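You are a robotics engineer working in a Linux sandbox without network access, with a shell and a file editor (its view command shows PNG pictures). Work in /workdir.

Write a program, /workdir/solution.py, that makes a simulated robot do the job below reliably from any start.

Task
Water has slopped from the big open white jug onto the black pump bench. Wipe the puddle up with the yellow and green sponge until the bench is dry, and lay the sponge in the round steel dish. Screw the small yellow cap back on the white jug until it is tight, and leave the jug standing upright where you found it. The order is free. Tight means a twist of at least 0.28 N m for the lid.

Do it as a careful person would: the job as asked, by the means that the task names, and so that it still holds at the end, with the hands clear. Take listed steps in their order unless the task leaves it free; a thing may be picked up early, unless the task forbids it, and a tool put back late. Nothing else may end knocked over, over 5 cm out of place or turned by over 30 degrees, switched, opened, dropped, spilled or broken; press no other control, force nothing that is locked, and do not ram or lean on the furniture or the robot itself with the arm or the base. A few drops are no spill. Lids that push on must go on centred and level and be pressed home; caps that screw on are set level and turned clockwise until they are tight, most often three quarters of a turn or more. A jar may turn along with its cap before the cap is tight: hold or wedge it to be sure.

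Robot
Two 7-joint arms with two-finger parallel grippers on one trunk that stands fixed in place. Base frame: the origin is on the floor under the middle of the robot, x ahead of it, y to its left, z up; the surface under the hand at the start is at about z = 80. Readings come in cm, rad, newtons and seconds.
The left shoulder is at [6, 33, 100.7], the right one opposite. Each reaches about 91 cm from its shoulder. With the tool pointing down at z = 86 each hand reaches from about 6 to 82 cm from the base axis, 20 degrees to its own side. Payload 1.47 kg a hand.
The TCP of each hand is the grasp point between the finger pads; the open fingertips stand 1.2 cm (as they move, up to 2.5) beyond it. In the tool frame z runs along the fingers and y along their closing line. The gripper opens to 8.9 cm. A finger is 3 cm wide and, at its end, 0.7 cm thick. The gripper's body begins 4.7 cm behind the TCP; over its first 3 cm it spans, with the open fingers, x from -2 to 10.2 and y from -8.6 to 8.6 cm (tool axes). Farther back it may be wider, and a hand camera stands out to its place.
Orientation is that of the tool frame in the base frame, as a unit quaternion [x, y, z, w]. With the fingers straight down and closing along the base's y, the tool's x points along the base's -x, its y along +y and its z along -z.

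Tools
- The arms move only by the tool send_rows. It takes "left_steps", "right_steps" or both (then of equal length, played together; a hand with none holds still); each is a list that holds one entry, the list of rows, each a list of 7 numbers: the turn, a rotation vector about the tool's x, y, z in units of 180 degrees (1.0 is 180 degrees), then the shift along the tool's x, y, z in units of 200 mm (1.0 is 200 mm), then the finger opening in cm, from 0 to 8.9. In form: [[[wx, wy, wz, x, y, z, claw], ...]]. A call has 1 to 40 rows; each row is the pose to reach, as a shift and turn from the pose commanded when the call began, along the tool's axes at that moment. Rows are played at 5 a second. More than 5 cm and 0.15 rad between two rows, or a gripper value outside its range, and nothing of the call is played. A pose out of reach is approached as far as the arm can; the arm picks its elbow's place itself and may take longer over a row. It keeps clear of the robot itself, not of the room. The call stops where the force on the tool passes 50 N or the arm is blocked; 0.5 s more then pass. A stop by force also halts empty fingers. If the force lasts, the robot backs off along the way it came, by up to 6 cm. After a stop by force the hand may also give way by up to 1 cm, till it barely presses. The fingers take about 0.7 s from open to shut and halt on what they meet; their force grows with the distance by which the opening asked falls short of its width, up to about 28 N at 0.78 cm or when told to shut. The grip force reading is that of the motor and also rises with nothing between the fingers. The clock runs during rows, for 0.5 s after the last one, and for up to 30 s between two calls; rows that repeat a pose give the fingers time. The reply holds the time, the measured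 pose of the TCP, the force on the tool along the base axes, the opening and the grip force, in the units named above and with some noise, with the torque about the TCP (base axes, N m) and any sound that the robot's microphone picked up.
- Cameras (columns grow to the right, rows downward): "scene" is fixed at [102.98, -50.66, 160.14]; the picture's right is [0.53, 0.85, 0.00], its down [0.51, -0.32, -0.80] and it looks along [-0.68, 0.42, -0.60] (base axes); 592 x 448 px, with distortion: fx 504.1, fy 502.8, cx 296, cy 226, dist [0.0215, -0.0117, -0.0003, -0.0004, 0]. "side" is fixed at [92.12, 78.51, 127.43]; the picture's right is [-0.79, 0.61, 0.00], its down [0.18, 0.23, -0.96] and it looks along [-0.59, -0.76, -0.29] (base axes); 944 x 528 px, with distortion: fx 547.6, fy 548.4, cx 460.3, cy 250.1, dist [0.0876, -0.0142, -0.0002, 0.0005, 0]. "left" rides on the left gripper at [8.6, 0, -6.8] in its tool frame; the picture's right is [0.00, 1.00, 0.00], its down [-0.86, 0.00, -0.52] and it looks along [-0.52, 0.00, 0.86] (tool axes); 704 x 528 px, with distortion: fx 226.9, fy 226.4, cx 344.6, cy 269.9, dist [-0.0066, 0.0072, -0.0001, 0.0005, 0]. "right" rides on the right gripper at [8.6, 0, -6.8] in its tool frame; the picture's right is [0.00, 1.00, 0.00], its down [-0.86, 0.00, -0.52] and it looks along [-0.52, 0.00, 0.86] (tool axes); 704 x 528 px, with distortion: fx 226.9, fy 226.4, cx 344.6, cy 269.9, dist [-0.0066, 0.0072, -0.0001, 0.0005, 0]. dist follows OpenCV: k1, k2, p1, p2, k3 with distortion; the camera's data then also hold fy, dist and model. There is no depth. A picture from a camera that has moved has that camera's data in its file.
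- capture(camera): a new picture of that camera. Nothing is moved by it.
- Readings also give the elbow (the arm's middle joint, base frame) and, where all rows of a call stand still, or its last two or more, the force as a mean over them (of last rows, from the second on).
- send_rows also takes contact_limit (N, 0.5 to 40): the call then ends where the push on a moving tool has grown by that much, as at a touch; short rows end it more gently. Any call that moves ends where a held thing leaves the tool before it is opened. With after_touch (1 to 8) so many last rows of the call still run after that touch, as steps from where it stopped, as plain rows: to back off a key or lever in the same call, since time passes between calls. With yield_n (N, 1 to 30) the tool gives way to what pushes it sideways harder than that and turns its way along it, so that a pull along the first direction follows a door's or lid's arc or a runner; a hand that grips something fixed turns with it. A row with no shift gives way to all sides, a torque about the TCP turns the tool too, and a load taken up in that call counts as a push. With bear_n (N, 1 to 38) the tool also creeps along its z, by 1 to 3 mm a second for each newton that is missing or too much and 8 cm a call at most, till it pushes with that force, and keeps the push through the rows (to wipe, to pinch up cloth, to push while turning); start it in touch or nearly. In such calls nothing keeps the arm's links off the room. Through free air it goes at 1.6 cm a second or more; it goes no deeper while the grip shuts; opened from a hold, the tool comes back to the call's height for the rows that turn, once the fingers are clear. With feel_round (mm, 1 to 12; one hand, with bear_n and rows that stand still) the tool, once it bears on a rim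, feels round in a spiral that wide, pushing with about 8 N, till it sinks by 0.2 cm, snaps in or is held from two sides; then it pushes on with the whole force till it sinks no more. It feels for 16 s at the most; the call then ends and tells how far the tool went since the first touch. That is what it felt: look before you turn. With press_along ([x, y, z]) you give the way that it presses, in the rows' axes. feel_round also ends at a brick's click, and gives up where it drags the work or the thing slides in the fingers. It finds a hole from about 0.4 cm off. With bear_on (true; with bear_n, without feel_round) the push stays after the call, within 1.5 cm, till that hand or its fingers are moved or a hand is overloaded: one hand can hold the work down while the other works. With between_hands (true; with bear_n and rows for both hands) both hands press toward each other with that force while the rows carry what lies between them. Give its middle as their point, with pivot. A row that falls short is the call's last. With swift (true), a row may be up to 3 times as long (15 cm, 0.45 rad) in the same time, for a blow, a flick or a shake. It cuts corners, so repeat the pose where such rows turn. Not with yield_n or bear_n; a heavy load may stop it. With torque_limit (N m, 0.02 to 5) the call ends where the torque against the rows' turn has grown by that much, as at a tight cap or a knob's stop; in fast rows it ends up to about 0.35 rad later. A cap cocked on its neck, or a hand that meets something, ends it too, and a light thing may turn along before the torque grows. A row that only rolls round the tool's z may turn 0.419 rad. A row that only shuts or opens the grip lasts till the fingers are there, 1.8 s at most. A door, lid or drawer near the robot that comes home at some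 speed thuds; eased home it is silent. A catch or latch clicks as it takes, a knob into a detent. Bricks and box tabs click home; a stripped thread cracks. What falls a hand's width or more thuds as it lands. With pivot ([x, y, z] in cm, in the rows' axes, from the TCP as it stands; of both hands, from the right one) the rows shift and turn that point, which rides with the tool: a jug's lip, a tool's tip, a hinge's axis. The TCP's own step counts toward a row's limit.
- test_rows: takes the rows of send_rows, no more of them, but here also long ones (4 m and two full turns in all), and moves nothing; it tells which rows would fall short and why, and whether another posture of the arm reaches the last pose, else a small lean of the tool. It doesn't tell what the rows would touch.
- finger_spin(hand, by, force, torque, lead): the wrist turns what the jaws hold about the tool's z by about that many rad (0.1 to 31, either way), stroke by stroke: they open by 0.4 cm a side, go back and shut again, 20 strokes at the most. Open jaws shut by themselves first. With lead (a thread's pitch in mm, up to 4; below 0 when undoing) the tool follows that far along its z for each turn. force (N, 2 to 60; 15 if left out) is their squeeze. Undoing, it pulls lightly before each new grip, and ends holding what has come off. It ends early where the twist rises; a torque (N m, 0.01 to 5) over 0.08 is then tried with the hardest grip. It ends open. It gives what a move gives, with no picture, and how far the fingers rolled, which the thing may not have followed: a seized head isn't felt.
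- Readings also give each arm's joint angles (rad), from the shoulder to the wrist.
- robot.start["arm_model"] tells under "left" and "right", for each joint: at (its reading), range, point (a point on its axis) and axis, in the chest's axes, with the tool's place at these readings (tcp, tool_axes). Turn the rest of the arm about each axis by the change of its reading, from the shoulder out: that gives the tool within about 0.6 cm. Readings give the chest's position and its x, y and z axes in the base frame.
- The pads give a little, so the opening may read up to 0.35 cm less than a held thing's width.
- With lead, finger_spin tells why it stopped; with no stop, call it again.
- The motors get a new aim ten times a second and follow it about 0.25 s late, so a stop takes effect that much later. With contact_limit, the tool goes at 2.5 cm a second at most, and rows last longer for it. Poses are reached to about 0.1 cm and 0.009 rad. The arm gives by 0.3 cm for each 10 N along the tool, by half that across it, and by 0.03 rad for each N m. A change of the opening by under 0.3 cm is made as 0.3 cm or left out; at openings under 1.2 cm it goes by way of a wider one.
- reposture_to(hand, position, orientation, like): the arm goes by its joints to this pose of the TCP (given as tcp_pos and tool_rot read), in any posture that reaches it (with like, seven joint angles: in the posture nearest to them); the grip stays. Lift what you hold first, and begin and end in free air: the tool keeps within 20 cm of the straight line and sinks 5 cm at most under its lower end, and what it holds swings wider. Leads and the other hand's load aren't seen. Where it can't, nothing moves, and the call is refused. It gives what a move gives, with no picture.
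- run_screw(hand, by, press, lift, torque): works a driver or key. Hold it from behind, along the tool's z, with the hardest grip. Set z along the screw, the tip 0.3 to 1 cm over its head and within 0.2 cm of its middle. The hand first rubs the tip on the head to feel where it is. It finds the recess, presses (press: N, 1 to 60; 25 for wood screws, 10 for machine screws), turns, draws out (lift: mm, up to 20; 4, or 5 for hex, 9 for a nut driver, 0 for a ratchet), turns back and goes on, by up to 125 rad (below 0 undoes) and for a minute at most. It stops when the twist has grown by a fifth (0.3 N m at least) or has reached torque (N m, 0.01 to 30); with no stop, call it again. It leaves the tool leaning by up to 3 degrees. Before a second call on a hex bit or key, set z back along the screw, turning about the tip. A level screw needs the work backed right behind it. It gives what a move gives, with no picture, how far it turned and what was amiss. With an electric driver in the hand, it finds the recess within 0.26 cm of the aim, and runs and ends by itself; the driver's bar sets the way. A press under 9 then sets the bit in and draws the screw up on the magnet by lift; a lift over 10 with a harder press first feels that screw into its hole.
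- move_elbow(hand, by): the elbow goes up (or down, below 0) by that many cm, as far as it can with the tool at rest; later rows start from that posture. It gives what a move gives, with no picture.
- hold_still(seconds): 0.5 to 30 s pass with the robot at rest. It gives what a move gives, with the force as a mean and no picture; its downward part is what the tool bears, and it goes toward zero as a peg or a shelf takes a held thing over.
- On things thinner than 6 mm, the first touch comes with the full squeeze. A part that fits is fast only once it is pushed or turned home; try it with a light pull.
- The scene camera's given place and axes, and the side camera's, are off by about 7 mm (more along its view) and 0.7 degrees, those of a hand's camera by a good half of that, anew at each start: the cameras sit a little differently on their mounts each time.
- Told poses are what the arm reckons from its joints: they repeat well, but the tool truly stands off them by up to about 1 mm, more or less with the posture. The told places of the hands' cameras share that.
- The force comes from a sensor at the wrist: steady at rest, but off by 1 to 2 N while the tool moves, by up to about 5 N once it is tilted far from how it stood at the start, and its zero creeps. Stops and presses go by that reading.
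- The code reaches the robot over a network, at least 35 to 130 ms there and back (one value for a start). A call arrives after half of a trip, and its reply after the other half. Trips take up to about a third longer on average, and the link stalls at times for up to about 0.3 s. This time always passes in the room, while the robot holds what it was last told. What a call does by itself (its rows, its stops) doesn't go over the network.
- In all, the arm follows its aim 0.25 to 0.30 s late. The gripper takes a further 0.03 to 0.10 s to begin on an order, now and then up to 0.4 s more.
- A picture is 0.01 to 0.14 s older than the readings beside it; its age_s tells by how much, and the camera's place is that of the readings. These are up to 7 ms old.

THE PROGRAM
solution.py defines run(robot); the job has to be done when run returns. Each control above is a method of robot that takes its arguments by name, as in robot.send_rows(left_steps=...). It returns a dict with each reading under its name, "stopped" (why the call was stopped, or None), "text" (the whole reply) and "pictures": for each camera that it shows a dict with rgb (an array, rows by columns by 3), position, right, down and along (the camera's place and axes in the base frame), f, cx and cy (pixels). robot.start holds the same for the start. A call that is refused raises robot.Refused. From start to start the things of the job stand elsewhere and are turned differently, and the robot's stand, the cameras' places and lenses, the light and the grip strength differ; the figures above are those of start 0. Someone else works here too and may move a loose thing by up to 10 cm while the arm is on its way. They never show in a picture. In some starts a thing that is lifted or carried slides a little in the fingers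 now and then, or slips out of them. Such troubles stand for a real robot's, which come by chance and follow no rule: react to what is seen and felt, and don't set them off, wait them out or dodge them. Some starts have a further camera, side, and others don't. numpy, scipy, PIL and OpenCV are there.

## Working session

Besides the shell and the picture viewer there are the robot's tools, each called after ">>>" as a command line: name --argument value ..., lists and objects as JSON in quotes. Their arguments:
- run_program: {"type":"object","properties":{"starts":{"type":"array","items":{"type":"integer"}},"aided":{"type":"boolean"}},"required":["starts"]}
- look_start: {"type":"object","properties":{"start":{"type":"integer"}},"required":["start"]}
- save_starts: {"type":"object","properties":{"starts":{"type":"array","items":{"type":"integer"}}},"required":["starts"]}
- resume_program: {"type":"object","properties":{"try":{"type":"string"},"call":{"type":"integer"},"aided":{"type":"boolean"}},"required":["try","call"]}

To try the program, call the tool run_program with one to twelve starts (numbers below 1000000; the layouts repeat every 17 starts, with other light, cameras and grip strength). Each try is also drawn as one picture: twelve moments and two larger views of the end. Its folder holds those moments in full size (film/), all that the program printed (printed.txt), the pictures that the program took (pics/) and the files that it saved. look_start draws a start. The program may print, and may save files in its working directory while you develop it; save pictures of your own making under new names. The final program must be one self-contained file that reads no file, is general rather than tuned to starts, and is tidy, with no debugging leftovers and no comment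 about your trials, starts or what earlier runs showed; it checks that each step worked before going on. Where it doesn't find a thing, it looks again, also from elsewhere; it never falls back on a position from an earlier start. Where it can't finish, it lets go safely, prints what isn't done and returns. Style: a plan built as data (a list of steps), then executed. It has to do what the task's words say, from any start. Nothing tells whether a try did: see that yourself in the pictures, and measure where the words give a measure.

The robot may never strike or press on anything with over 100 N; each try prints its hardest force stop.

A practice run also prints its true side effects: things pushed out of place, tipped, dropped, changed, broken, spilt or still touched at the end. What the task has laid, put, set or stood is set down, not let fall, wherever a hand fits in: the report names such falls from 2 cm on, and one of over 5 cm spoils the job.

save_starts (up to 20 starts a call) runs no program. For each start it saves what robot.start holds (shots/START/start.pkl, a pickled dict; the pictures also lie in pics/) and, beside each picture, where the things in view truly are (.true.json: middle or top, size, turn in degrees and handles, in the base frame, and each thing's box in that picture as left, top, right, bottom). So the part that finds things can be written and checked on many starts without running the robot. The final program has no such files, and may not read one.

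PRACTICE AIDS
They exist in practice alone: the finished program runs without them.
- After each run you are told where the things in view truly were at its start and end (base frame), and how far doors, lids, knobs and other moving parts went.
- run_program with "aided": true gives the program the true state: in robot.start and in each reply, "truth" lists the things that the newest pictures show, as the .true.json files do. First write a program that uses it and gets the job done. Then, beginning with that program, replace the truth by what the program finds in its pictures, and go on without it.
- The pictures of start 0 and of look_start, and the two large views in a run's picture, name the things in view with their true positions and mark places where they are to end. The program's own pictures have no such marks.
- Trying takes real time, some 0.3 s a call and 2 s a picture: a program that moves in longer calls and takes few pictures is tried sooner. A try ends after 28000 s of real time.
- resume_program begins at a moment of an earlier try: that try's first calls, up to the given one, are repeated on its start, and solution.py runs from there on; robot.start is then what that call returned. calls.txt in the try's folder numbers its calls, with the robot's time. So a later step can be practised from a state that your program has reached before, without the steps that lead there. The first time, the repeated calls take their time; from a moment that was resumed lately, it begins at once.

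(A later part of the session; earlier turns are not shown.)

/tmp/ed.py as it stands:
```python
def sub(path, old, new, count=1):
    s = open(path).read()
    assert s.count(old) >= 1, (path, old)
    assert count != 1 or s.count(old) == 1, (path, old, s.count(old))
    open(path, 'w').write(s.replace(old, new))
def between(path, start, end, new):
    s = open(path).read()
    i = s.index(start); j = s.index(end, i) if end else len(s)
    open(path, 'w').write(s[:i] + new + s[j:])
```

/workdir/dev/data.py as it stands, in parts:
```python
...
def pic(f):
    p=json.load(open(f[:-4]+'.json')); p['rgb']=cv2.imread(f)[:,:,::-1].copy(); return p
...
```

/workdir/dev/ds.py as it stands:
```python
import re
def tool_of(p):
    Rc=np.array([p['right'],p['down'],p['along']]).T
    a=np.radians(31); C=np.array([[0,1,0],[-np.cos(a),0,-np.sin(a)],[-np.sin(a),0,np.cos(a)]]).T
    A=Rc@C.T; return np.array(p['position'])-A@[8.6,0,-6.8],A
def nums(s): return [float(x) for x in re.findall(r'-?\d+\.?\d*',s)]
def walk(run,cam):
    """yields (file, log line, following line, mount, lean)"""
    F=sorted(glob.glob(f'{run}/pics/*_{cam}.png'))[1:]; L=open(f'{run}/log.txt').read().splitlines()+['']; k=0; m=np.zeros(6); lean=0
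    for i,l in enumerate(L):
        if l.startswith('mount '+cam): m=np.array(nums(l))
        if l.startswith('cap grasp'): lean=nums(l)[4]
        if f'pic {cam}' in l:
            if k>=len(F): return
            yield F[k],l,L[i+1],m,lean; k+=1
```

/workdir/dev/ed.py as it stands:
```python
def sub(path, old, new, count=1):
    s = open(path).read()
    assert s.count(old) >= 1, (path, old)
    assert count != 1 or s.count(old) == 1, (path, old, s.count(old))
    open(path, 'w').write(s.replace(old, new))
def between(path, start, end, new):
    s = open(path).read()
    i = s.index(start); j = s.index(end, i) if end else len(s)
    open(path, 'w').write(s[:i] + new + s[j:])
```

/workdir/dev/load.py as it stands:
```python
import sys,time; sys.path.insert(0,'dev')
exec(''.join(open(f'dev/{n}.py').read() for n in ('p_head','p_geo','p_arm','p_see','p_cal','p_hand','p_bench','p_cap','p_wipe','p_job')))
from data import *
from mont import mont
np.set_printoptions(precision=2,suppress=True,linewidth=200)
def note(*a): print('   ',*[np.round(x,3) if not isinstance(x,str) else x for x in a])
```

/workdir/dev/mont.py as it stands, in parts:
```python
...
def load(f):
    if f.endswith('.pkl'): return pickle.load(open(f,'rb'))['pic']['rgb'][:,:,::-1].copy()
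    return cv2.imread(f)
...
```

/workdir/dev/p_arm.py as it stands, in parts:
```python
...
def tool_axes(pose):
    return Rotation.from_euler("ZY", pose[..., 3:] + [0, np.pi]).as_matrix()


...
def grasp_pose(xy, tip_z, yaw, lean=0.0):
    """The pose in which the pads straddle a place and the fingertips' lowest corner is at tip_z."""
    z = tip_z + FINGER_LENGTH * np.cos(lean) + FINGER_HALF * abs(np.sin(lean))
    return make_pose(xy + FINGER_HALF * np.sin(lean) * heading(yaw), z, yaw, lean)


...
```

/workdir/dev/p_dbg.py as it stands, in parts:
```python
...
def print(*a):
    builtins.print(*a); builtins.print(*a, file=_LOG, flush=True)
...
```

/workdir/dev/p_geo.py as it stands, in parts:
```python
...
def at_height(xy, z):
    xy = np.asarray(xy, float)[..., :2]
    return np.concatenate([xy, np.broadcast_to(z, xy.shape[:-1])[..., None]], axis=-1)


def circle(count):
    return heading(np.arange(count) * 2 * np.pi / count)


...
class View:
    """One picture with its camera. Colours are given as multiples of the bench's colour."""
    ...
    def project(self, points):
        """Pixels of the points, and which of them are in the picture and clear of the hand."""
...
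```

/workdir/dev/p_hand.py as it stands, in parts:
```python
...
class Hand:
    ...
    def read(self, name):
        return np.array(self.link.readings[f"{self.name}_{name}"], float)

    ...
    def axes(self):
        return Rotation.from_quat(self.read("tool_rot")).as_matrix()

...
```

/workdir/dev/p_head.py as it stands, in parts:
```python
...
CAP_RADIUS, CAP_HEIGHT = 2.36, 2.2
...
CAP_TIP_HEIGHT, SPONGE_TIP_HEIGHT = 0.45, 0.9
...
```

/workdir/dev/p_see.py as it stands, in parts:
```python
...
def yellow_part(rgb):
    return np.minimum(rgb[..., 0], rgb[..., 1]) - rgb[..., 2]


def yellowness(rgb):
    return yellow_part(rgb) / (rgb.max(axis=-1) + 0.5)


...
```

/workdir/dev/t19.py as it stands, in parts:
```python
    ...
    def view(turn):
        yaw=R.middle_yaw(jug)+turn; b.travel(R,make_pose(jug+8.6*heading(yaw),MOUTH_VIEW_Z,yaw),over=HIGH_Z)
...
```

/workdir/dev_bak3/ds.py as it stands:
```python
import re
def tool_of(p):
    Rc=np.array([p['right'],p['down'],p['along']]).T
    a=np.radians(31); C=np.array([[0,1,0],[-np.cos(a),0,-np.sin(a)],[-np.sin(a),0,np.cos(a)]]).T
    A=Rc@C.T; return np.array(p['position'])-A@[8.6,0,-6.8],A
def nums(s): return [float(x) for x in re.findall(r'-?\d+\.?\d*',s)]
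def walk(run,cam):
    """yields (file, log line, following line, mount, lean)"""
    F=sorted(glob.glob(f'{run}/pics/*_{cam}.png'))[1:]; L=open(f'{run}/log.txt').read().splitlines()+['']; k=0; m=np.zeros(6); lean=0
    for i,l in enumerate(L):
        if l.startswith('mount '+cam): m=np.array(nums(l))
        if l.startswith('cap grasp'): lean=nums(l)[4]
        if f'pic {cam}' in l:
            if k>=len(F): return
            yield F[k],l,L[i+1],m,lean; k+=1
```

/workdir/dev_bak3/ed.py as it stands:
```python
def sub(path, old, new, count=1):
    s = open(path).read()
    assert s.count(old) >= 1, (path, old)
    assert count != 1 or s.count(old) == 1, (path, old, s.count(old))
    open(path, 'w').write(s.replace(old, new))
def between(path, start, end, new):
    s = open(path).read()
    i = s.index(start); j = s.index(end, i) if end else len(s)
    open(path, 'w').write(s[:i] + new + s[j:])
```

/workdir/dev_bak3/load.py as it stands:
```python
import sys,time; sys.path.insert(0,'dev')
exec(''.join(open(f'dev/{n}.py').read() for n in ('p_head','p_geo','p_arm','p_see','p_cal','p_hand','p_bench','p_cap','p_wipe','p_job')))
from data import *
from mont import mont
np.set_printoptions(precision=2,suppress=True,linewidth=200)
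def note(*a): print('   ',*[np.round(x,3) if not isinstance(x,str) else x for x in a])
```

View /workdir/dev/v.png

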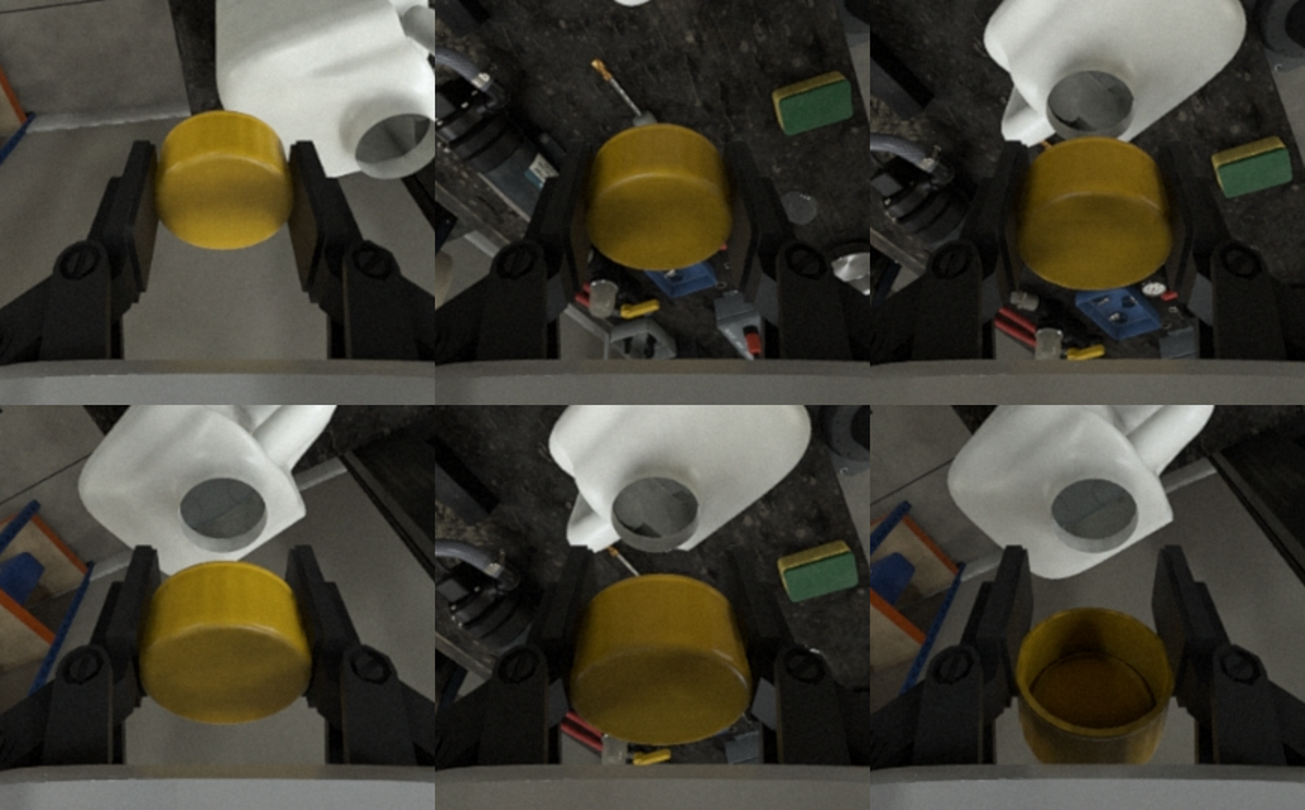

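```bash
cd /workdir && python - <<'E'
import sys; sys.path.insert(0,'dev')
from ed import *
between('dev/p_cal.py','def find_held_cap(','def find_held_sponge','''def held_cap_edge(view, near):
    """Pixels on the upper and lower edge of the yellow patch round this pixel, or None if there is none."""
    window = cv2.circle(np.zeros(view.rgb.shape[:2], np.uint8), tuple(map(int, near)), 90, 1, cv2.FILLED)
    labels, count = ndimage.label(ndimage.binary_opening((yellowness(view.rgb) > 0.2) & (window > 0), iterations=3))
    if count == 0:
        return None
    middle = np.argwhere(labels == np.bincount(labels[labels > 0]).argmax()).mean(axis=0)[::-1]
    ways, along = circle(96), np.arange(20, 80, 0.25)
    ways = ways[np.abs(ways[:, 1]) > 0.6]
    spokes = (middle + along[:, None] * ways[:, None]).astype(np.float32)
    yellow = cv2.remap(np.sqrt(np.maximum(yellow_part(view.rgb), 0) + 0.3), spokes, None, cv2.INTER_LINEAR)
    return middle + ways * along[ndimage.gaussian_filter1d(yellow, 4, order=1).argmin(axis=1), None]


def find_held_cap(view, place, axes, lean):
    """The middle of the held cap's rim in the tool's axes and the lean at which the cap is level, or None.

    The cap was grasped at the given lean, but may have slid or tipped between the pads since.
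    """
    grasp = grasp_pose(np.zeros(2), CAP_TIP_HEIGHT, 0.0, lean)
    usual = np.append(-grasp[:3] @ tool_axes(grasp), lean)
    rims = np.concatenate([at_height(radius * circle(60), height) for radius, height in
                           ((CAP_RADIUS, 0.0), (CAP_RADIUS, CAP_HEIGHT - 0.15), (CAP_RADIUS - 0.15, CAP_HEIGHT))])

    def outline(guess):
        return view.project(place + (rims @ tool_axes(np.append(grasp[:4], guess[3])) + guess[:3]) @ axes.T)[0]

    def misfit(guess):
        return np.append((edge @ normals - (outline(guess) @ normals).max(axis=0)).max(axis=1), guess[3] - lean)

    edge, normals = held_cap_edge(view, outline(usual).mean(axis=0)), circle(180).T
    if edge is None:
        return None
    fit = min((least_squares(misfit, usual - [0, 0, depth, 0], loss="soft_l1", f_scale=0.4) for depth in (0, 1.2, 2.4)),
              key=lambda fit: fit.cost)
    note("held", fit.x - usual, np.median(np.abs(fit.fun)))
    plausible = np.median(np.abs(fit.fun)) < 0.8 and np.all(np.abs(fit.x - usual) < [1.8, 0.6, 3.5, 0.4])
    return (fit.x[:3], fit.x[3]) if plausible else None


''')
E
cat > dev/t33.py <<'E'
exec(open('dev/load.py').read()); exec(open('dev/ds.py').read())
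last=[None]
def note(*a): last[0]=a
rows=[]
for run in sorted(glob.glob('runs/01[5-9]_*')+glob.glob('runs/02[03]_*')):
    for f,l,nx,m,lean in walk(run,'right'):
        if 'INHAND' in l:
            t=nums(l.split('INHAND')[1])
            if abs(t[1])>.4 or t[2]>2.6: continue
            p=pic(f); v=View(p,True,m); place,A=tool_of(p)
            tilt=t[3]
            if tilt>100: continue
            t0=time.time(); last[0]=None
            r=find_held_cap(v,place,A,lean)
            if r is None: print(run[5:],l[:8],'None',t,last[0]); continue
            rim,ln=r; c=rim+np.array([0,0,1.1])@tool_axes(np.array([0,0,0,0,ln]))
            e=c-t[:3]; rows.append([*e,ln-lean,last[0][2],time.time()-t0])
            if np.abs(e).max()>.3 or abs(ln-lean)>.08 or t[2]<1: print(run[5:],l[:8],t,'err',e,'lean',lean,round(ln,2),'res',round(last[0][2],2))
print(len(rows)); print(np.percentile(rows,[0,5,50,95,100],axis=0))
E
python dev/t33.py
```

```text
016_start37   [21] p [-0.34, 0.01, 1.85, 11.0] err [ 0.35 -0.03 -0.12] lean -0.15 -0.19 res 0.12
016_start37   [23] p [-0.34, 0.04, 1.73, 1.0] err [ 0.36 -0.06 -0.13] lean -0.15 -0.16 res 0.08
017_start8   [77] p [0.14, -0.05, 1.95, 0.0] err [-0.57  0.01  0.7 ] lean -0.25 -0.09 res 0.57
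017_start8   [79] p [0.15, -0.03, 2.0, 1.0] err [-0.95 -0.11  1.1 ] lean -0.25 0.03 res 0.73
018_start11   [69] p None [0.49, -0.02, 2.12, 29.0] ('held', array([ 1.15, -0.03,  0.19, -0.52]), np.float64(0.12759426420515751))
018_start11   [71] p None [0.48, -0.01, 2.17, 29.0] ('held', array([-0.44,  0.06, -0.26,  1.97]), np.float64(0.5888970060404404))
018_start11   [78] p None [0.46, -0.02, 2.19, 30.0] ('held', array([-0.47,  0.08, -0.26,  1.97]), np.float64(0.7601303953613865))
018_start11   [81] p None [0.42, 0.03, 2.19, 29.0] ('held', array([ 1.02, -0.  ,  0.37, -0.51]), np.float64(0.3219105510127065))
018_start11   [88] p None [0.49, -0.03, 2.22, 29.0] ('held', array([-0.3 ,  0.04, -0.43,  1.99]), np.float64(0.6755550002745281))
018_start11   [91] p None [0.45, -0.07, 2.14, 30.0] ('held', array([ 0.97, -0.01,  0.4 , -0.5 ]), np.float64(0.09981851532171504))
018_start11   [98] p None [0.43, -0.03, 2.19, 29.0] ('held', array([-0.71,  0.01,  0.04,  1.92]), np.float64(0.4969566298852328))
018_start11   [101]  None [0.46, -0.06, 2.17, 29.0] ('held', array([-0.32,  0.  , -0.4 ,  1.98]), np.float64(0.6170138777035845))
018_start11   [103]  None [0.43, -0.03, 2.17, 29.0] ('held', array([-0.1 , -0.01, -0.63,  2.01]), np.float64(0.6913575337132443))
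018_start11   [105]  None [0.51, -0.07, 2.15, 29.0] ('held', array([-0.33, -0.01, -0.41,  1.98]), np.float64(0.5897034818543432))
018_start11   [107]  None [0.55, -0.0, 2.17, 29.0] ('held', array([-0.35, -0.03, -0.4 ,  1.98]), np.float64(0.7637083128533675))
018_start11   [109]  None [0.45, 0.04, 2.11, 0.0] ('held', array([-0.4 ,  0.02, -0.33,  1.98]), np.float64(0.7077306778962225))
018_start6   [66] p None [0.24, -0.01, 2.08, 1.0] ('held', array([ 0.62,  0.06,  0.31, -0.52]), np.float64(0.18265360160374655))
018_start8   [35] p [0.0, -0.07, 1.74, 1.0] err [0.06 0.1  0.03] lean 0.15 0.23 res 0.16
019_start11   [19] p None [-0.16, -0.05, 1.56, 0.0] ('held', array([-0.11,  0.18, -0.04, -0.01]), np.float64(0.8604787350439551))
019_start8   [19] p None [-0.07, 0.09, 1.65, 0.0] ('held', array([-0.58,  0.01,  0.11,  0.58]), np.float64(0.3927253964278066))
019_start8   [79] p [-0.04, -0.16, 1.69, 1.0] err [-0.17  0.33  0.12] lean 0.0 0.01 res 0.18
020_start42   [19] p [0.07, 0.03, 1.91, 1.0] err [-0.1  -0.06  0.01] lean 0.15 0.28 res 0.29
023_start45   [43] p [-0.04, -0.07, 0.87, 0.0] err [ 0.1  -0.03 -0.11] lean 0.0 -0.03 res 0.18
023_start45   [45] p [-0.08, -0.08, 0.18, 0.0] err [ 0.1  -0.01 -0.06] lean 0.0 -0.03 res 0.21
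023_start45   [52] p [-0.07, -0.05, 0.18, 0.0] err [ 0.09 -0.05 -0.05] lean 0.0 -0.01 res 0.29
023_start45   [54] p [0.08, 0.0, -0.71, 0.0] err [-0.13 -0.07  0.  ] lean 0.0 -0.01 res 0.12
023_start45   [56] p [0.07, 0.03, -0.74, 0.0] err [-0.12 -0.1   0.02] lean 0.0 -0.01 res 0.21
023_start45   [61] p [0.01, 0.02, -1.32, 0.0] err [-0.07 -0.1   0.06] lean 0.0 -0.01 res 0.09
023_start45   [63] p [-0.0, 0.01, -1.31, 0.0] err [-0.04 -0.1   0.02] lean 0.0 -0.01 res 0.23
023_start45   [65] p [-0.02, -0.05, -1.24, 0.0] err [-0.05 -0.02 -0.03] lean 0.0 0.01 res 0.19
023_start45   [69] p None [-1.7, -0.03, -0.89, 81.0] ('held', array([-1.9 , -0.18, -2.61,  0.1 ]), np.float64(0.5188081021018434))
023_start45   [71] p None [-1.63, -0.01, -0.8, 81.0] ('held', array([-2.41, -0.13, -1.74, -0.09]), np.float64(0.5432582615907791))
023_start45   [73] p None [-1.7, -0.05, -0.85, 82.0] ('held', array([-0.56, -0.2 , -2.98, -0.28]), np.float64(1.5659579623462037))
023_start48   [28] p [0.01, -0.04, 0.79, 1.0] err [ 0.16  0.02 -0.25] lean 0.0 -0.11 res 0.44
023_start48   [31] p [-0.06, -0.03, 0.76, 0.0] err [ 0.03  0.01 -0.01] lean 0.0 -0.01 res 0.11
023_start48   [33] p [0.01, 0.01, 0.8, 0.0] err [-0.03 -0.03 -0.06] lean 0.0 -0.02 res 0.1
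023_start48   [35] p [0.07, -0.02, 0.25, 1.0] err [-0.08 -0.01 -0.04] lean 0.0 -0.02 res 0.2
023_start48   [37] p [0.01, 0.01, 0.22, 1.0] err [-0.06 -0.02  0.02] lean 0.0 -0.02 res 0.21
023_start49   [26] p [0.04, -0.02, 1.71, 0.0] err [-0.11  0.1  -0.11] lean 0.0 -0.09 res 0.28
023_start51   [39] p [0.12, -0.0, 0.55, 2.0] err [-0.11 -0.03  0.01] lean 0.0 0.03 res 0.13
023_start51   [41] p [0.11, -0.04, 0.64, 2.0] err [-0.1   0.02 -0.08] lean 0.0 0.03 res 0.12
023_start51   [43] p [0.08, -0.02, -0.03, 4.0] err [-0.02 -0.02 -0.08] lean 0.0 0.04 res 0.34
023_start51   [45] p [0.08, -0.03, -0.01, 4.0] err [-0.06 -0.   -0.06] lean 0.0 0.05 res 0.36
173
[[-0.95 -0.14 -0.25 -0.11  0.07  0.04]
 [-0.18 -0.12 -0.16 -0.03  0.09  0.04]
 [-0.03 -0.   -0.05 -0.    0.14  0.05]
 [ 0.16  0.12  0.05  0.03  0.29  0.08]
 [ 0.36  0.33  1.1   0.28  0.73  0.16]]
```

```bash
cd /workdir && cat > dev/t34.py <<'E'
exec(open('dev/load.py').read()); exec(open('dev/ds.py').read())
src=open('dev/p_cal.py').read()
data=[]
for run in sorted(glob.glob('runs/01[5-9]_*')+glob.glob('runs/02[03]_*')):
    if run[5:] in('018_start11','018_start6'): continue
    for f,l,nx,m,lean in walk(run,'right'):
        if 'INHAND' in l:
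            t=nums(l.split('INHAND')[1])
            if abs(t[1])>.4 or t[2]>2.6 or t[3]>60: continue
            p=pic(f); place,A=tool_of(p)
            if place[2]<111 or place[2]>117: continue
            data.append((run,l,t,View(p,True,m),place,A,lean))
def note(*a): pass
for w in (1,10,30,60):
    exec(src.replace('axis=1), guess[3] - lean)',f'axis=1), {w} * (guess[3] - lean))'))
    rows=[]; off=[]
    for run,l,t,v,place,A,lean in data:
        r=find_held_cap(v,place,A,lean)
        if r is None: print('none',run,l[:8]); continue
        rim,ln=r; c=rim+np.array([0,0,1.1])@tool_axes(np.array([0,0,0,0,ln])); rows.append([*(c-t[:3]),ln-lean])
    for run,l,t,v,place,A,lean in data[::6]:
        for d in (-.25,.25):
            r=find_held_cap(v,place,A,lean+d); off.append(np.nan if r is None else r[1]-lean)
    print(w,len(rows)); print(np.percentile(rows,[0,2,50,98,100],axis=0),np.std(rows,axis=0)); print('with a true tilt of .25:',np.nanpercentile(np.abs(off),[50,90,100]),np.isnan(off).sum())
E
python dev/t34.py
```

```text
1 162
[[-0.95 -0.13 -0.21 -0.06]
 [-0.25 -0.13 -0.18 -0.04]
 [-0.03 -0.   -0.05 -0.  ]
 [ 0.27  0.14  0.1   0.08]
 [ 0.36  0.33  1.1   0.28]] [0.14 0.07 0.12 0.03]
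with a true tilt of .25: [0.01 0.03 0.04] 0
10 162
[[-0.92 -0.13 -0.21 -0.06]
 [-0.24 -0.13 -0.18 -0.04]
 [-0.03 -0.   -0.05 -0.  ]
 [ 0.27  0.14  0.1   0.07]
 [ 0.36  0.33  1.07  0.28]] [0.14 0.07 0.12 0.03]
with a true tilt of .25: [0.01 0.03 0.04] 0
30 162
[[-0.77 -0.13 -0.2  -0.06]
 [-0.23 -0.13 -0.17 -0.04]
 [-0.03 -0.   -0.04 -0.  ]
 [ 0.27  0.14  0.09  0.06]
 [ 0.35  0.33  0.87  0.2 ]] [0.13 0.07 0.11 0.03]
with a true tilt of .25: [0.01 0.03 0.04] 0
60 162
[[-0.71 -0.13 -0.2  -0.05]
 [-0.22 -0.13 -0.17 -0.03]
 [-0.04 -0.   -0.04 -0.  ]
 [ 0.26  0.14  0.07  0.04]
 [ 0.34  0.33  0.79  0.18]] [0.12 0.07 0.1  0.02]
with a true tilt of .25: [0.01 0.04 0.07] 0
```

```bash
cd /workdir && sed -i 's/axis=1), guess\[3\] - lean)/axis=1), 40 * (guess[3] - lean))/' dev/p_cal.py && cat > dev/t35.py <<'E'
exec(open('dev/load.py').read()); exec(open('dev/ds.py').read())
from PIL import Image
ims=[]
_e=held_cap_edge
for run,key in (('017_start8','[77]'),('017_start8','[79]'),('020_start42','[19]'),('019_start8','[19]'),('019_start11','[19]'),('019_start8','[79]')):
    for f,l,nx,m,lean in walk('runs/'+run,'right'):
        if key in l:
            p=pic(f); v=View(p,True,m); place,A=tool_of(p); E=[]
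            def held_cap_edge(*a): E.append(_e(*a)); return E[0]
            print(run,l[:90]); find_held_cap(v,place,A,lean)
            im=cv2.resize(p['rgb'][220:400,255:435],None,fx=2.5,fy=2.5,interpolation=cv2.INTER_CUBIC)
            for x,y in E[0]: cv2.circle(im,(int((x-254.5)*2.5),int((y-219.5)*2.5)),1,(255,0,255),-1)
            ims.append(im)
Image.fromarray(np.vstack([np.hstack(ims[:3]),np.hstack(ims[3:])])).save('dev/v.png')
E
python dev/t35.py
```

```text
017_start8   [77] pic right [53.15, -31.85, 116.32] INHAND [0.14, -0.05, 1.95] 0
    held [-0.68 -0.03  0.66  0.15] 0.585
017_start8   [79] pic right [53.08, -32.17, 111.77] INHAND [0.15, -0.03, 2.0] 1
    held [-0.92 -0.11  0.89  0.19] 0.665
020_start42   [19] pic right [52.87, -31.65, 111.88] INHAND [0.07, 0.03, 1.91] 1
    held [-0.07 -0.03  0.01  0.08] 0.197
019_start8   [19] pic right [59.63, -5.3, 109.95] INHAND [-0.07, 0.09, 1.65] 0
    held [-0.12  0.04 -0.    0.04] 0.419
019_start11   [19] pic right [50.54, -11.95, 109.96] INHAND [-0.16, -0.05, 1.56] 0
    held [-0.15  0.19 -0.01  0.  ] 0.895
019_start8   [79] pic right [53.02, -31.87, 111.79] INHAND [-0.04, -0.16, 1.69] 1
    held [-0.2   0.17  0.15  0.01] 0.187
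```

View /workdir/dev/v.png

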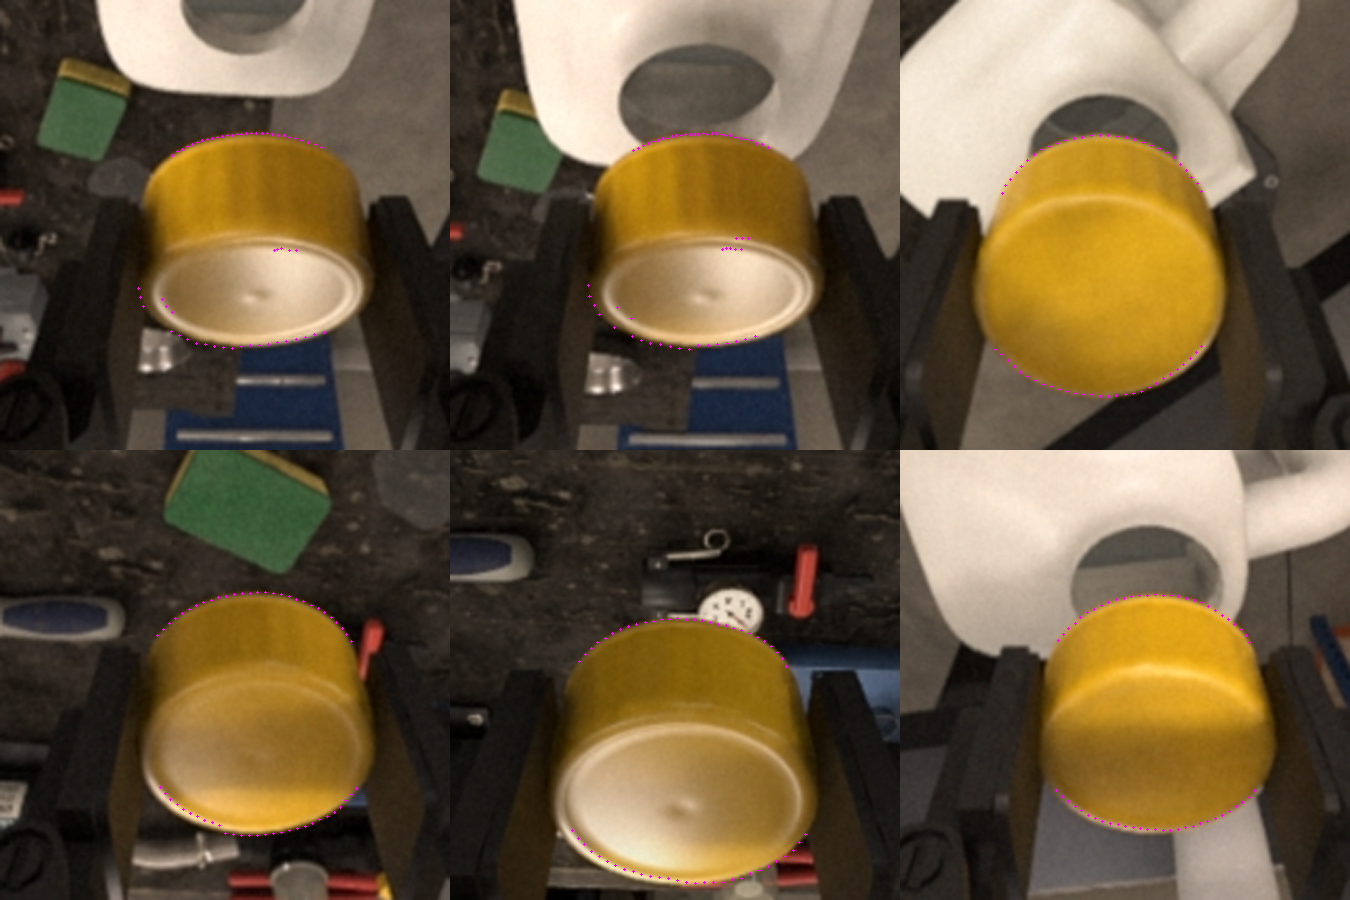

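```bash
cd /workdir && python - <<'E'
import sys; sys.path.insert(0,'dev')
from ed import *
between('dev/p_cal.py','def held_cap_edge(','def find_held_sponge','''def find_held_cap(view, place, axes, lean):
    """The middle of the held cap's rim in the tool's axes and the lean at which the cap is level, or None.

    The cap was grasped at the given lean, but may have slid or tipped between the pads since.
    """
    grasp = grasp_pose(np.zeros(2), CAP_TIP_HEIGHT, 0.0, lean)
    usual = np.append(-grasp[:3] @ tool_axes(grasp), lean)
    rims = np.concatenate([at_height(radius * circle(60), height) for radius, height in
                           ((CAP_RADIUS, 0.0), (CAP_RADIUS, CAP_HEIGHT - 0.15), (CAP_RADIUS - 0.15, CAP_HEIGHT))])
    yellow = np.sqrt(np.maximum(yellow_part(view.rgb), 0) + 0.3)
    ways, along, normals = circle(96), np.arange(25, 75, 0.25), circle(180).T
    ways = ways[np.abs(ways[:, 1]) > 0.6]  # the fingers hide the cap's sides

    def outline(guess):
        return view.project(place + (rims @ tool_axes(np.append(grasp[:4], guess[3])) + guess[:3]) @ axes.T)[0]

    def misfit(guess, edge):
        return np.append((edge @ normals - (outline(guess) @ normals).max(axis=0)).max(axis=1), 40 * (guess[3] - lean))

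    def fit_from(guess):
        middle = outline(guess).mean(axis=0)
        spokes = cv2.remap(yellow, (middle + along[:, None] * ways[:, None]).astype(np.float32), None, cv2.INTER_LINEAR)
        edge = middle + ways * along[ndimage.gaussian_filter1d(spokes, 4, order=1).argmin(axis=1), None]
        return least_squares(misfit, guess, loss="soft_l1", f_scale=0.4, args=(edge,))

    fit = min((fit_from(usual + [0, 0, slide, 0]) for slide in (1, 0, -1, -2, -3)), key=lambda fit: fit.cost)
    error, change = np.median(np.abs(fit.fun)), np.abs(fit.x - usual)
    note("held", fit.x - usual, error)
    in_place = error < 1.5 and np.all(change < [0.35, 0.35, 0.35, 0.08])
    slid = error < 0.45 and np.all(change < [1.8, 0.6, 3.5, 0.4])
    return (fit.x[:3], fit.x[3]) if in_place or slid else None


''')
E
python dev/t33.py | grep -v '018_start11'
```

```text
016_start37   [21] p [-0.34, 0.01, 1.85, 11.0] err [ 0.31 -0.02 -0.08] lean -0.15 -0.18 res 0.1
016_start37   [23] p [-0.34, 0.04, 1.73, 1.0] err [ 0.35 -0.06 -0.12] lean -0.15 -0.16 res 0.08
018_start6   [66] p None [0.24, -0.01, 2.08, 1.0] ('held', array([ 0.58,  0.06,  0.36, -0.51]), np.float64(0.23879440633356808))
019_start8   [79] p [-0.04, -0.16, 1.69, 1.0] err [-0.15  0.33  0.1 ] lean 0.0 0.0 res 0.16
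023_start45   [43] p [-0.04, -0.07, 0.87, 0.0] err [ 0.06 -0.02 -0.06] lean 0.0 -0.01 res 0.25
023_start45   [45] p [-0.08, -0.08, 0.18, 0.0] err [ 0.07 -0.01 -0.03] lean 0.0 -0.01 res 0.37
023_start45   [52] p [-0.07, -0.05, 0.18, 0.0] err [ 0.03 -0.04  0.01] lean 0.0 0.01 res 0.27
023_start45   [54] p [0.08, 0.0, -0.71, 0.0] err [-0.13 -0.08  0.01] lean 0.0 -0.01 res 0.14
023_start45   [56] p [0.07, 0.03, -0.74, 0.0] err [-0.13 -0.1   0.03] lean 0.0 -0.01 res 0.24
023_start45   [61] p [0.01, 0.02, -1.32, 0.0] err [-0.1  -0.1   0.08] lean 0.0 -0.0 res 0.09
023_start45   [63] p [-0.0, 0.01, -1.31, 0.0] err [-0.08 -0.09  0.06] lean 0.0 0.01 res 0.25
023_start45   [65] p [-0.02, -0.05, -1.24, 0.0] err [-0.05 -0.02 -0.02] lean 0.0 0.0 res 0.17
023_start45   [69] p None [-1.7, -0.03, -0.89, 81.0] ('held', array([-1.8 , -0.19, -2.67,  0.08]), np.float64(0.4852243933112561))
023_start45   [71] p None [-1.63, -0.01, -0.8, 81.0] ('held', array([-2.89,  0.07, -1.39, -0.01]), np.float64(0.57162744267373))
023_start45   [73] p None [-1.7, -0.05, -0.85, 82.0] ('held', array([-2.9 ,  0.08, -1.38, -0.01]), np.float64(0.585201469260312))
023_start48   [28] p [0.01, -0.04, 0.79, 1.0] err [ 0.04  0.01 -0.09] lean 0.0 -0.06 res 0.31
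023_start48   [31] p [-0.06, -0.03, 0.76, 0.0] err [ 0.03  0.   -0.01] lean 0.0 -0.01 res 0.12
023_start48   [33] p [0.01, 0.01, 0.8, 0.0] err [-0.04 -0.03 -0.05] lean 0.0 -0.01 res 0.11
023_start48   [35] p [0.07, -0.02, 0.25, 1.0] err [-0.08 -0.01 -0.03] lean 0.0 -0.01 res 0.21
023_start48   [37] p [0.01, 0.01, 0.22, 1.0] err [-0.13 -0.03  0.1 ] lean 0.0 0.01 res 0.19
023_start51   [39] p [0.12, -0.0, 0.55, 2.0] err [-0.1  -0.02  0.01] lean 0.0 0.03 res 0.13
023_start51   [41] p [0.11, -0.04, 0.64, 2.0] err [-0.08  0.01 -0.09] lean 0.0 0.03 res 0.11
023_start51   [43] p [0.08, -0.02, -0.03, 4.0] err [ 0.   -0.03 -0.11] lean 0.0 0.03 res 0.37
023_start51   [45] p [0.08, -0.03, -0.01, 4.0] err [-0.05  0.01 -0.07] lean 0.0 0.05 res 0.44
175
[[-0.27 -0.14 -0.21 -0.08  0.07  0.04]
 [-0.16 -0.12 -0.16 -0.03  0.09  0.05]
 [-0.01 -0.   -0.06 -0.01  0.14  0.07]
 [ 0.16  0.12  0.05  0.02  0.32  0.29]
 [ 0.35  0.33  0.19  0.08  0.79  0.35]]
```

```bash
cd /workdir && ls && cat build.sh && wc -l dev/p_*.py && cat dev/p_head.py dev/p_geo.py dev/p_arm.py
```

```text
__pycache__
build.sh
dev
dev_bak1
dev_bak2
dev_bak3
pics
runs
shots
solution.py
start0
summ.py
#!/bin/sh
cd /workdir/dev
P="p_head.py p_geo.py p_arm.py p_see.py p_cal.py p_hand.py p_bench.py p_cap.py p_wipe.py p_job.py"
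if [ "$1" = final ]; then
  cat $P | grep -v '^ *note(' > ../solution.py
else
  cat $P p_dbg.py > ../solution.py
fi
python -m py_compile ../solution.py && wc -l ../solution.py
  110 dev/p_arm.py
  107 dev/p_bench.py
  247 dev/p_cal.py
  126 dev/p_cal_old.py
  304 dev/p_cap.py
   34 dev/p_dbg.py
  120 dev/p_geo.py
  157 dev/p_hand.py
   39 dev/p_head.py
   66 dev/p_job.py
   92 dev/p_see.py
  190 dev/p_wipe.py
 1592 total
"""Cap the water jug, wipe up the puddle and lay the sponge in the steel dish.

The right hand does the capping and the left hand the wiping. Every thing is first spotted
from afar and then measured with a hand camera just before it is touched.
Lengths are in cm and angles in rad, in the base frame unless noted.
"""
from dataclasses import dataclass
from itertools import combinations, cycle
from typing import Callable

import cv2
import numpy as np
from scipy import ndimage
from scipy.optimize import least_squares
from scipy.spatial import cKDTree
from scipy.spatial.transform import Rotation

# The things
BENCH_Z = 80.0
CAP_RADIUS, CAP_HEIGHT = 2.36, 2.2
JUG_HALF, JUG_HEIGHT = np.array([8.5, 5.9]), 26.8
MOUTH_RADIUS, MOUTH_HEIGHT = 2.01, 25.45  # the opening as a camera sees it
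SPONGE_HALF, SPONGE_HEIGHT = np.array([4.7, 3.2]), 3.2
DISH_RADIUS, DISH_HEIGHT, DISH_FLOOR = 7.55, 4.2, 1.4
NECK_Z = BENCH_Z + JUG_HEIGHT
SEAT_Z = NECK_Z - 1.57  # the cap's rim when it sits loosely on the neck

# The robot
SHOULDER = np.array([6.0, 33.0])
OPEN, CAMERA_OFFSET = 8.9, 8.6
FINGER_LENGTH, FINGER_HALF, WRIST_HEIGHT = 2.3, 1.5, 24.7
MOUNT_ERROR = np.array([0.4, 0.4, 0.4, 0.008, 0.008, 0.008])
YAWS, LEANS = np.arange(36) * np.pi / 18, (0.0, 0.15, -0.15, 0.3, -0.27, 0.45, -0.4, 0.6, -0.52)

# Heights of the fingertips over the bench at a grasp
CAP_TIP_HEIGHT, SPONGE_TIP_HEIGHT = 0.45, 0.9

# Heights of the TCP for travel over the small things, for travel over the jug, and to look into the jug
LOW_Z, HIGH_Z, MOUTH_VIEW_Z = BENCH_Z + 12, NECK_Z + 7, NECK_Z + 9.5


# ---------------------------------------------------------------- geometry and pictures

def wrap(angle):
    return (angle + np.pi) % (2 * np.pi) - np.pi


def heading(angle):
    return np.stack([np.cos(angle), np.sin(angle)], axis=-1)


def turned(xy, angle):
    c, s = np.cos(angle), np.sin(angle)
    return np.asarray(xy) @ np.array([[c, s], [-s, c]])


def at_height(xy, z):
    xy = np.asarray(xy, float)[..., :2]
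    return np.concatenate([xy, np.broadcast_to(z, xy.shape[:-1])[..., None]], axis=-1)


def circle(count):
    return heading(np.arange(count) * 2 * np.pi / count)


def box_distance(xy, centre, yaw, half):
    """Distance of points from a turned rectangle, below zero inside it."""
    out = np.abs(turned(np.asarray(xy) - centre, -yaw)) - half
    return np.linalg.norm(np.maximum(out, 0), axis=-1) + np.minimum(out.max(axis=-1), 0)


class Grid:
    """Square cells on a level plane: rows run along x, columns along y."""

    def __init__(self, centre, half, step):
        self.step = step
        counts = np.round(np.broadcast_to(half, 2) / step).astype(int)
        axes = [c + step * np.arange(-n, n + 1) for c, n in zip(centre, counts)]
        self.xy = np.stack(np.meshgrid(*axes, indexing="ij"), axis=-1)

    def blur(self, image, sigma):
        return cv2.GaussianBlur(image.astype(np.float32), (0, 0), sigma / self.step)

    def ring_mean(self, image, inner, outer):
        n = int(outer / self.step) + 1
        radius = np.hypot(*np.mgrid[-n:n + 1, -n:n + 1]) * self.step
        kernel = ((radius >= inner) & (radius <= outer)).astype(np.float32)
        return cv2.filter2D(image.astype(np.float32), -1, kernel / kernel.sum())

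    def shifted(self, image, offset):
        """The image's value at each cell's place plus the offset."""
        move = np.float32([[1, 0, -offset[1] / self.step], [0, 1, -offset[0] / self.step]])
        return cv2.warpAffine(image, move, image.shape[1::-1], borderMode=cv2.BORDER_REPLICATE)

    def peak(self, score):
        cell = np.unravel_index(np.argmax(score), score.shape)
        return self.xy[cell], float(score[cell])


WORK_AREA = Grid((50, 0), (28, 72), 0.4)


class View:
    """One picture with its camera. Colours are given as multiples of the bench's colour."""

    def __init__(self, picture, on_hand, mount=np.zeros(6)):
        self.on_hand = on_hand
        self.matrix = np.array([[picture["f"], 0, picture["cx"]],
                                [0, picture.get("fy", picture["f"]), picture["cy"]], [0, 0, 1.0]])
        self.dist = np.asarray(picture.get("dist", np.zeros(5)), float)
        self.told_place = np.asarray(picture["position"], float)
        self.told_axes = np.array([picture[k] for k in ("right", "down", "along")], float).T
        self.set_mount(mount)
        self.raw = self.rgb = np.asarray(picture["rgb"], np.float32)
        colours, seen = self.sample(at_height(WORK_AREA.xy[20:-20:3, 30:-30:3], BENCH_Z))
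        seen &= colours.min(axis=-1) > 0.45 * colours.max(axis=-1)
        colours = colours[seen] if seen.sum() > 50 else self.raw[::8, ::8].reshape(-1, 3)
        self.rgb = self.raw / np.maximum(np.percentile(colours, 35, axis=0), 5).astype(np.float32)

    def set_mount(self, mount):
        """Correct the told camera pose by a shift and a rotation vector in its own axes."""
        self.place = self.told_place + self.told_axes @ mount[:3]
        self.axes = self.told_axes @ Rotation.from_rotvec(mount[3:]).as_matrix()

    def project(self, points):
        """Pixels of the points, and which of them are in the picture and clear of the hand."""
        local = (np.asarray(points, float) - self.place) @ self.axes
        depth = np.maximum(local[..., 2], 1e-3)
        x, y = np.clip(local[..., 0] / depth, -2, 2), np.clip(local[..., 1] / depth, -2, 2)
        k1, k2, p1, p2, k3 = self.dist
        r2 = x * x + y * y
        gain = 1 + r2 * (k1 + r2 * (k2 + r2 * k3))
        u = (x * gain + 2 * p1 * x * y + p2 * (r2 + 2 * x * x)) * self.matrix[0, 0] + self.matrix[0, 2]
        v = (y * gain + 2 * p2 * x * y + p1 * (r2 + 2 * y * y)) * self.matrix[1, 1] + self.matrix[1, 2]
        height, width = self.raw.shape[:2]
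        seen = (local[..., 2] > 1) & (u > 1) & (u < width - 2) & (v > 1) & (v < height - 2)
        seen &= (y < 0.25) if self.on_hand else (r2 < 1.2)
        return np.stack([u, v], axis=-1), seen

    def rays(self, pixels):
        """Directions of the pixels in the camera's own axes."""
        flat = cv2.undistortPoints(np.asarray(pixels, float).reshape(-1, 1, 2), self.matrix, self.dist)
        return at_height(flat.reshape(-1, 2), 1.0)

    def hit(self, rays, z):
        rays = rays @ self.axes.T
        return (self.place + rays * (z - self.place[2]) / rays[:, 2:])[:, :2]

    def sample(self, points):
        pixels, seen = self.project(points)
        pixels = pixels.astype(np.float32).reshape(-1, seen.shape[-1], 2)
        colours = cv2.remap(self.rgb, pixels, None, cv2.INTER_LINEAR, borderMode=cv2.BORDER_REPLICATE)
        return colours.reshape(*seen.shape, 3), seen

    def top(self, grid, height=0.0):
        """The picture as seen from above, on the plane at this height over the bench."""
        return self.sample(at_height(grid.xy, BENCH_Z + height))




# ---------------------------------------------------------------- poses and shapes

def make_pose(xy, z, yaw, lean=0.0):
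    """A pose of a hand. At yaw 0 its camera is on the robot's side; a lean above 0 tips the camera up."""
    return np.array([xy[0], xy[1], z, yaw, lean], float)


def raised(pose, height):
    return pose + np.array([0, 0, height, 0, 0])


def shifted(pose, xy):
    return pose + np.append(xy, [0, 0, 0])


def tool_axes(pose):
    return Rotation.from_euler("ZY", pose[..., 3:] + [0, np.pi]).as_matrix()


def pose_with(point, goal):
    """The pose that brings a point, given in the tool's axes, to the goal's place at the goal's yaw and lean."""
    return goal - np.append(tool_axes(goal) @ point, [0, 0])


def grasp_pose(xy, tip_z, yaw, lean=0.0):
    """The pose in which the pads straddle a place and the fingertips' lowest corner is at tip_z."""
    z = tip_z + FINGER_LENGTH * np.cos(lean) + FINGER_HALF * abs(np.sin(lean))
    return make_pose(xy + FINGER_HALF * np.sin(lean) * heading(yaw), z, yaw, lean)


def spread(corners, step=4.0, turn=0.14):
    """Poses from the first corner through the others, close enough together to be rows."""
    poses = []
    for start, end in zip(corners, corners[1:]):
        change = end - start
        count = int(np.ceil(max(np.linalg.norm(change[:3]) / step, np.linalg.norm(change[3:]) / turn) - 0.02))
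        poses += [start + change * (k + 1) / count for k in range(count)]
    return np.array(poses or [corners[-1]])


@dataclass
class Jug:
    """The room that the jug takes. Until its turn is known, that is taken wide."""
    centre: np.ndarray
    yaw: float = 0.0
    half: tuple = (12.0, 12.0)

    def gap(self, centres, radii):
        """The least gap between these balls and the jug's body or neck."""
        def from_column(level, top):
            above = centres[..., 2] - top
            return np.hypot(np.maximum(level, 0), np.maximum(above, 0)) + np.minimum(np.maximum(level, above), 0)

        if self.centre is None:
            return np.inf
        body = from_column(box_distance(centres[..., :2], self.centre, self.yaw, np.subtract(self.half, 2)), NECK_Z - 5.5)
        neck = from_column(np.linalg.norm(centres[..., :2] - self.centre, axis=-1), NECK_Z - 2)
        return np.min(np.minimum(body - 2.0, neck - 2.6) - radii)


class Arm:
    """Kinematics of one arm, and balls that enclose its forearm and hand."""

    # Along the forearm from the wrist, out to the side, radius
    FOREARM = np.array([[0, -2.5, 4.8], [0, 4.2, 5.0], [-5, 4.5, 5.0], [-10, 4, 4.8], [-15, 1.5, 4.8], [-21, 0, 5.0]])
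    # Place in the tool's axes, radius
    HAND = np.array([[0, 0, -24, 4.5], [0, 0, -19, 4.5], [0, 0, -14.5, 5.2], [0, 3, -10.5, 4], [0, -3, -10.5, 4],
                     [0, 6, -5, 2.6], [0, -6, -5, 2.6], [0, 2.5, -6.5, 3], [0, -2.5, -6.5, 3], [-3.8, 0, -10, 2.9],
                     [4.5, 0, -8.5, 3], [8.5, 0, -8, 3.3], [0, 4, 0.3, 2], [0, -4, 0.3, 2], [0, 0, 0.7, 2]])
    # The arm picks its elbow's place itself, within these rolls of the forearm
    SWINGS = (-0.2, 0.3, 0.9)

    def __init__(self, model, chest, side):
        self.side, self.rest, self.ranges = side, np.array(model["at"]), np.array(model["range"])
        self.points = np.array([*model["point"], model["tcp"]]) + chest
        self.hinges = np.array(model["axis"]) / np.linalg.norm(model["axis"], axis=1, keepdims=True)
        self.tool = Rotation.from_matrix(np.transpose(model["tool_axes"])).as_matrix()

    def chain(self, joints):
        """A point on each joint's axis and the TCP, the joints' axes, and the tool's axes."""
        points, hinges, tool = self.points.copy(), self.hinges.copy(), self.tool
        for k, angle in enumerate(joints - self.rest):
            turn = cv2.Rodrigues(hinges[k] * angle)[0]
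            points[k + 1:] = points[k] + (points[k + 1:] - points[k]) @ turn.T
            hinges[k + 1:], tool = hinges[k + 1:] @ turn.T, turn @ tool
        return points, hinges, tool

    def solve(self, pose, swing, joints):
        """Joint angles near the given ones for this pose, with the forearm rolled to swing; None if out of reach."""
        joints, free, axes = np.array(joints, float), [0, 1, 2, 3, 5, 6], tool_axes(pose)
        joints[4] = swing
        for _ in range(40):
            points, hinges, tool = self.chain(joints)
            error = np.append((pose[:3] - points[7]) / 30, cv2.Rodrigues(axes @ tool.T)[0])
            if np.linalg.norm(error) < 1e-3:
                inside = np.all((joints > self.ranges[:, 0] + 0.1) & (joints < self.ranges[:, 1] - 0.1))
                return joints if inside and joints[3] < 3.0 else None
            slopes = np.hstack([np.cross(hinges, points[7] - points[:7]) / 30, hinges])[free].T
            change = np.linalg.solve(slopes.T @ slopes + 1e-3 * np.eye(6), slopes.T @ error)
            joints[free] += change / max(1.0, np.abs(change).max() / 0.4)
        return None

    def forearm_balls(self, joints):
        points, hinges, _ = self.chain(joints)
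        return points[5] + self.FOREARM[:, :2] @ [-hinges[4], hinges[5]] * self.side, self.FOREARM[:, 2]

    def hand_balls(self, poses):
        return poses[..., None, :3] + self.HAND[:, :3] @ np.swapaxes(tool_axes(poses), -1, -2), self.HAND[:, 3]
```

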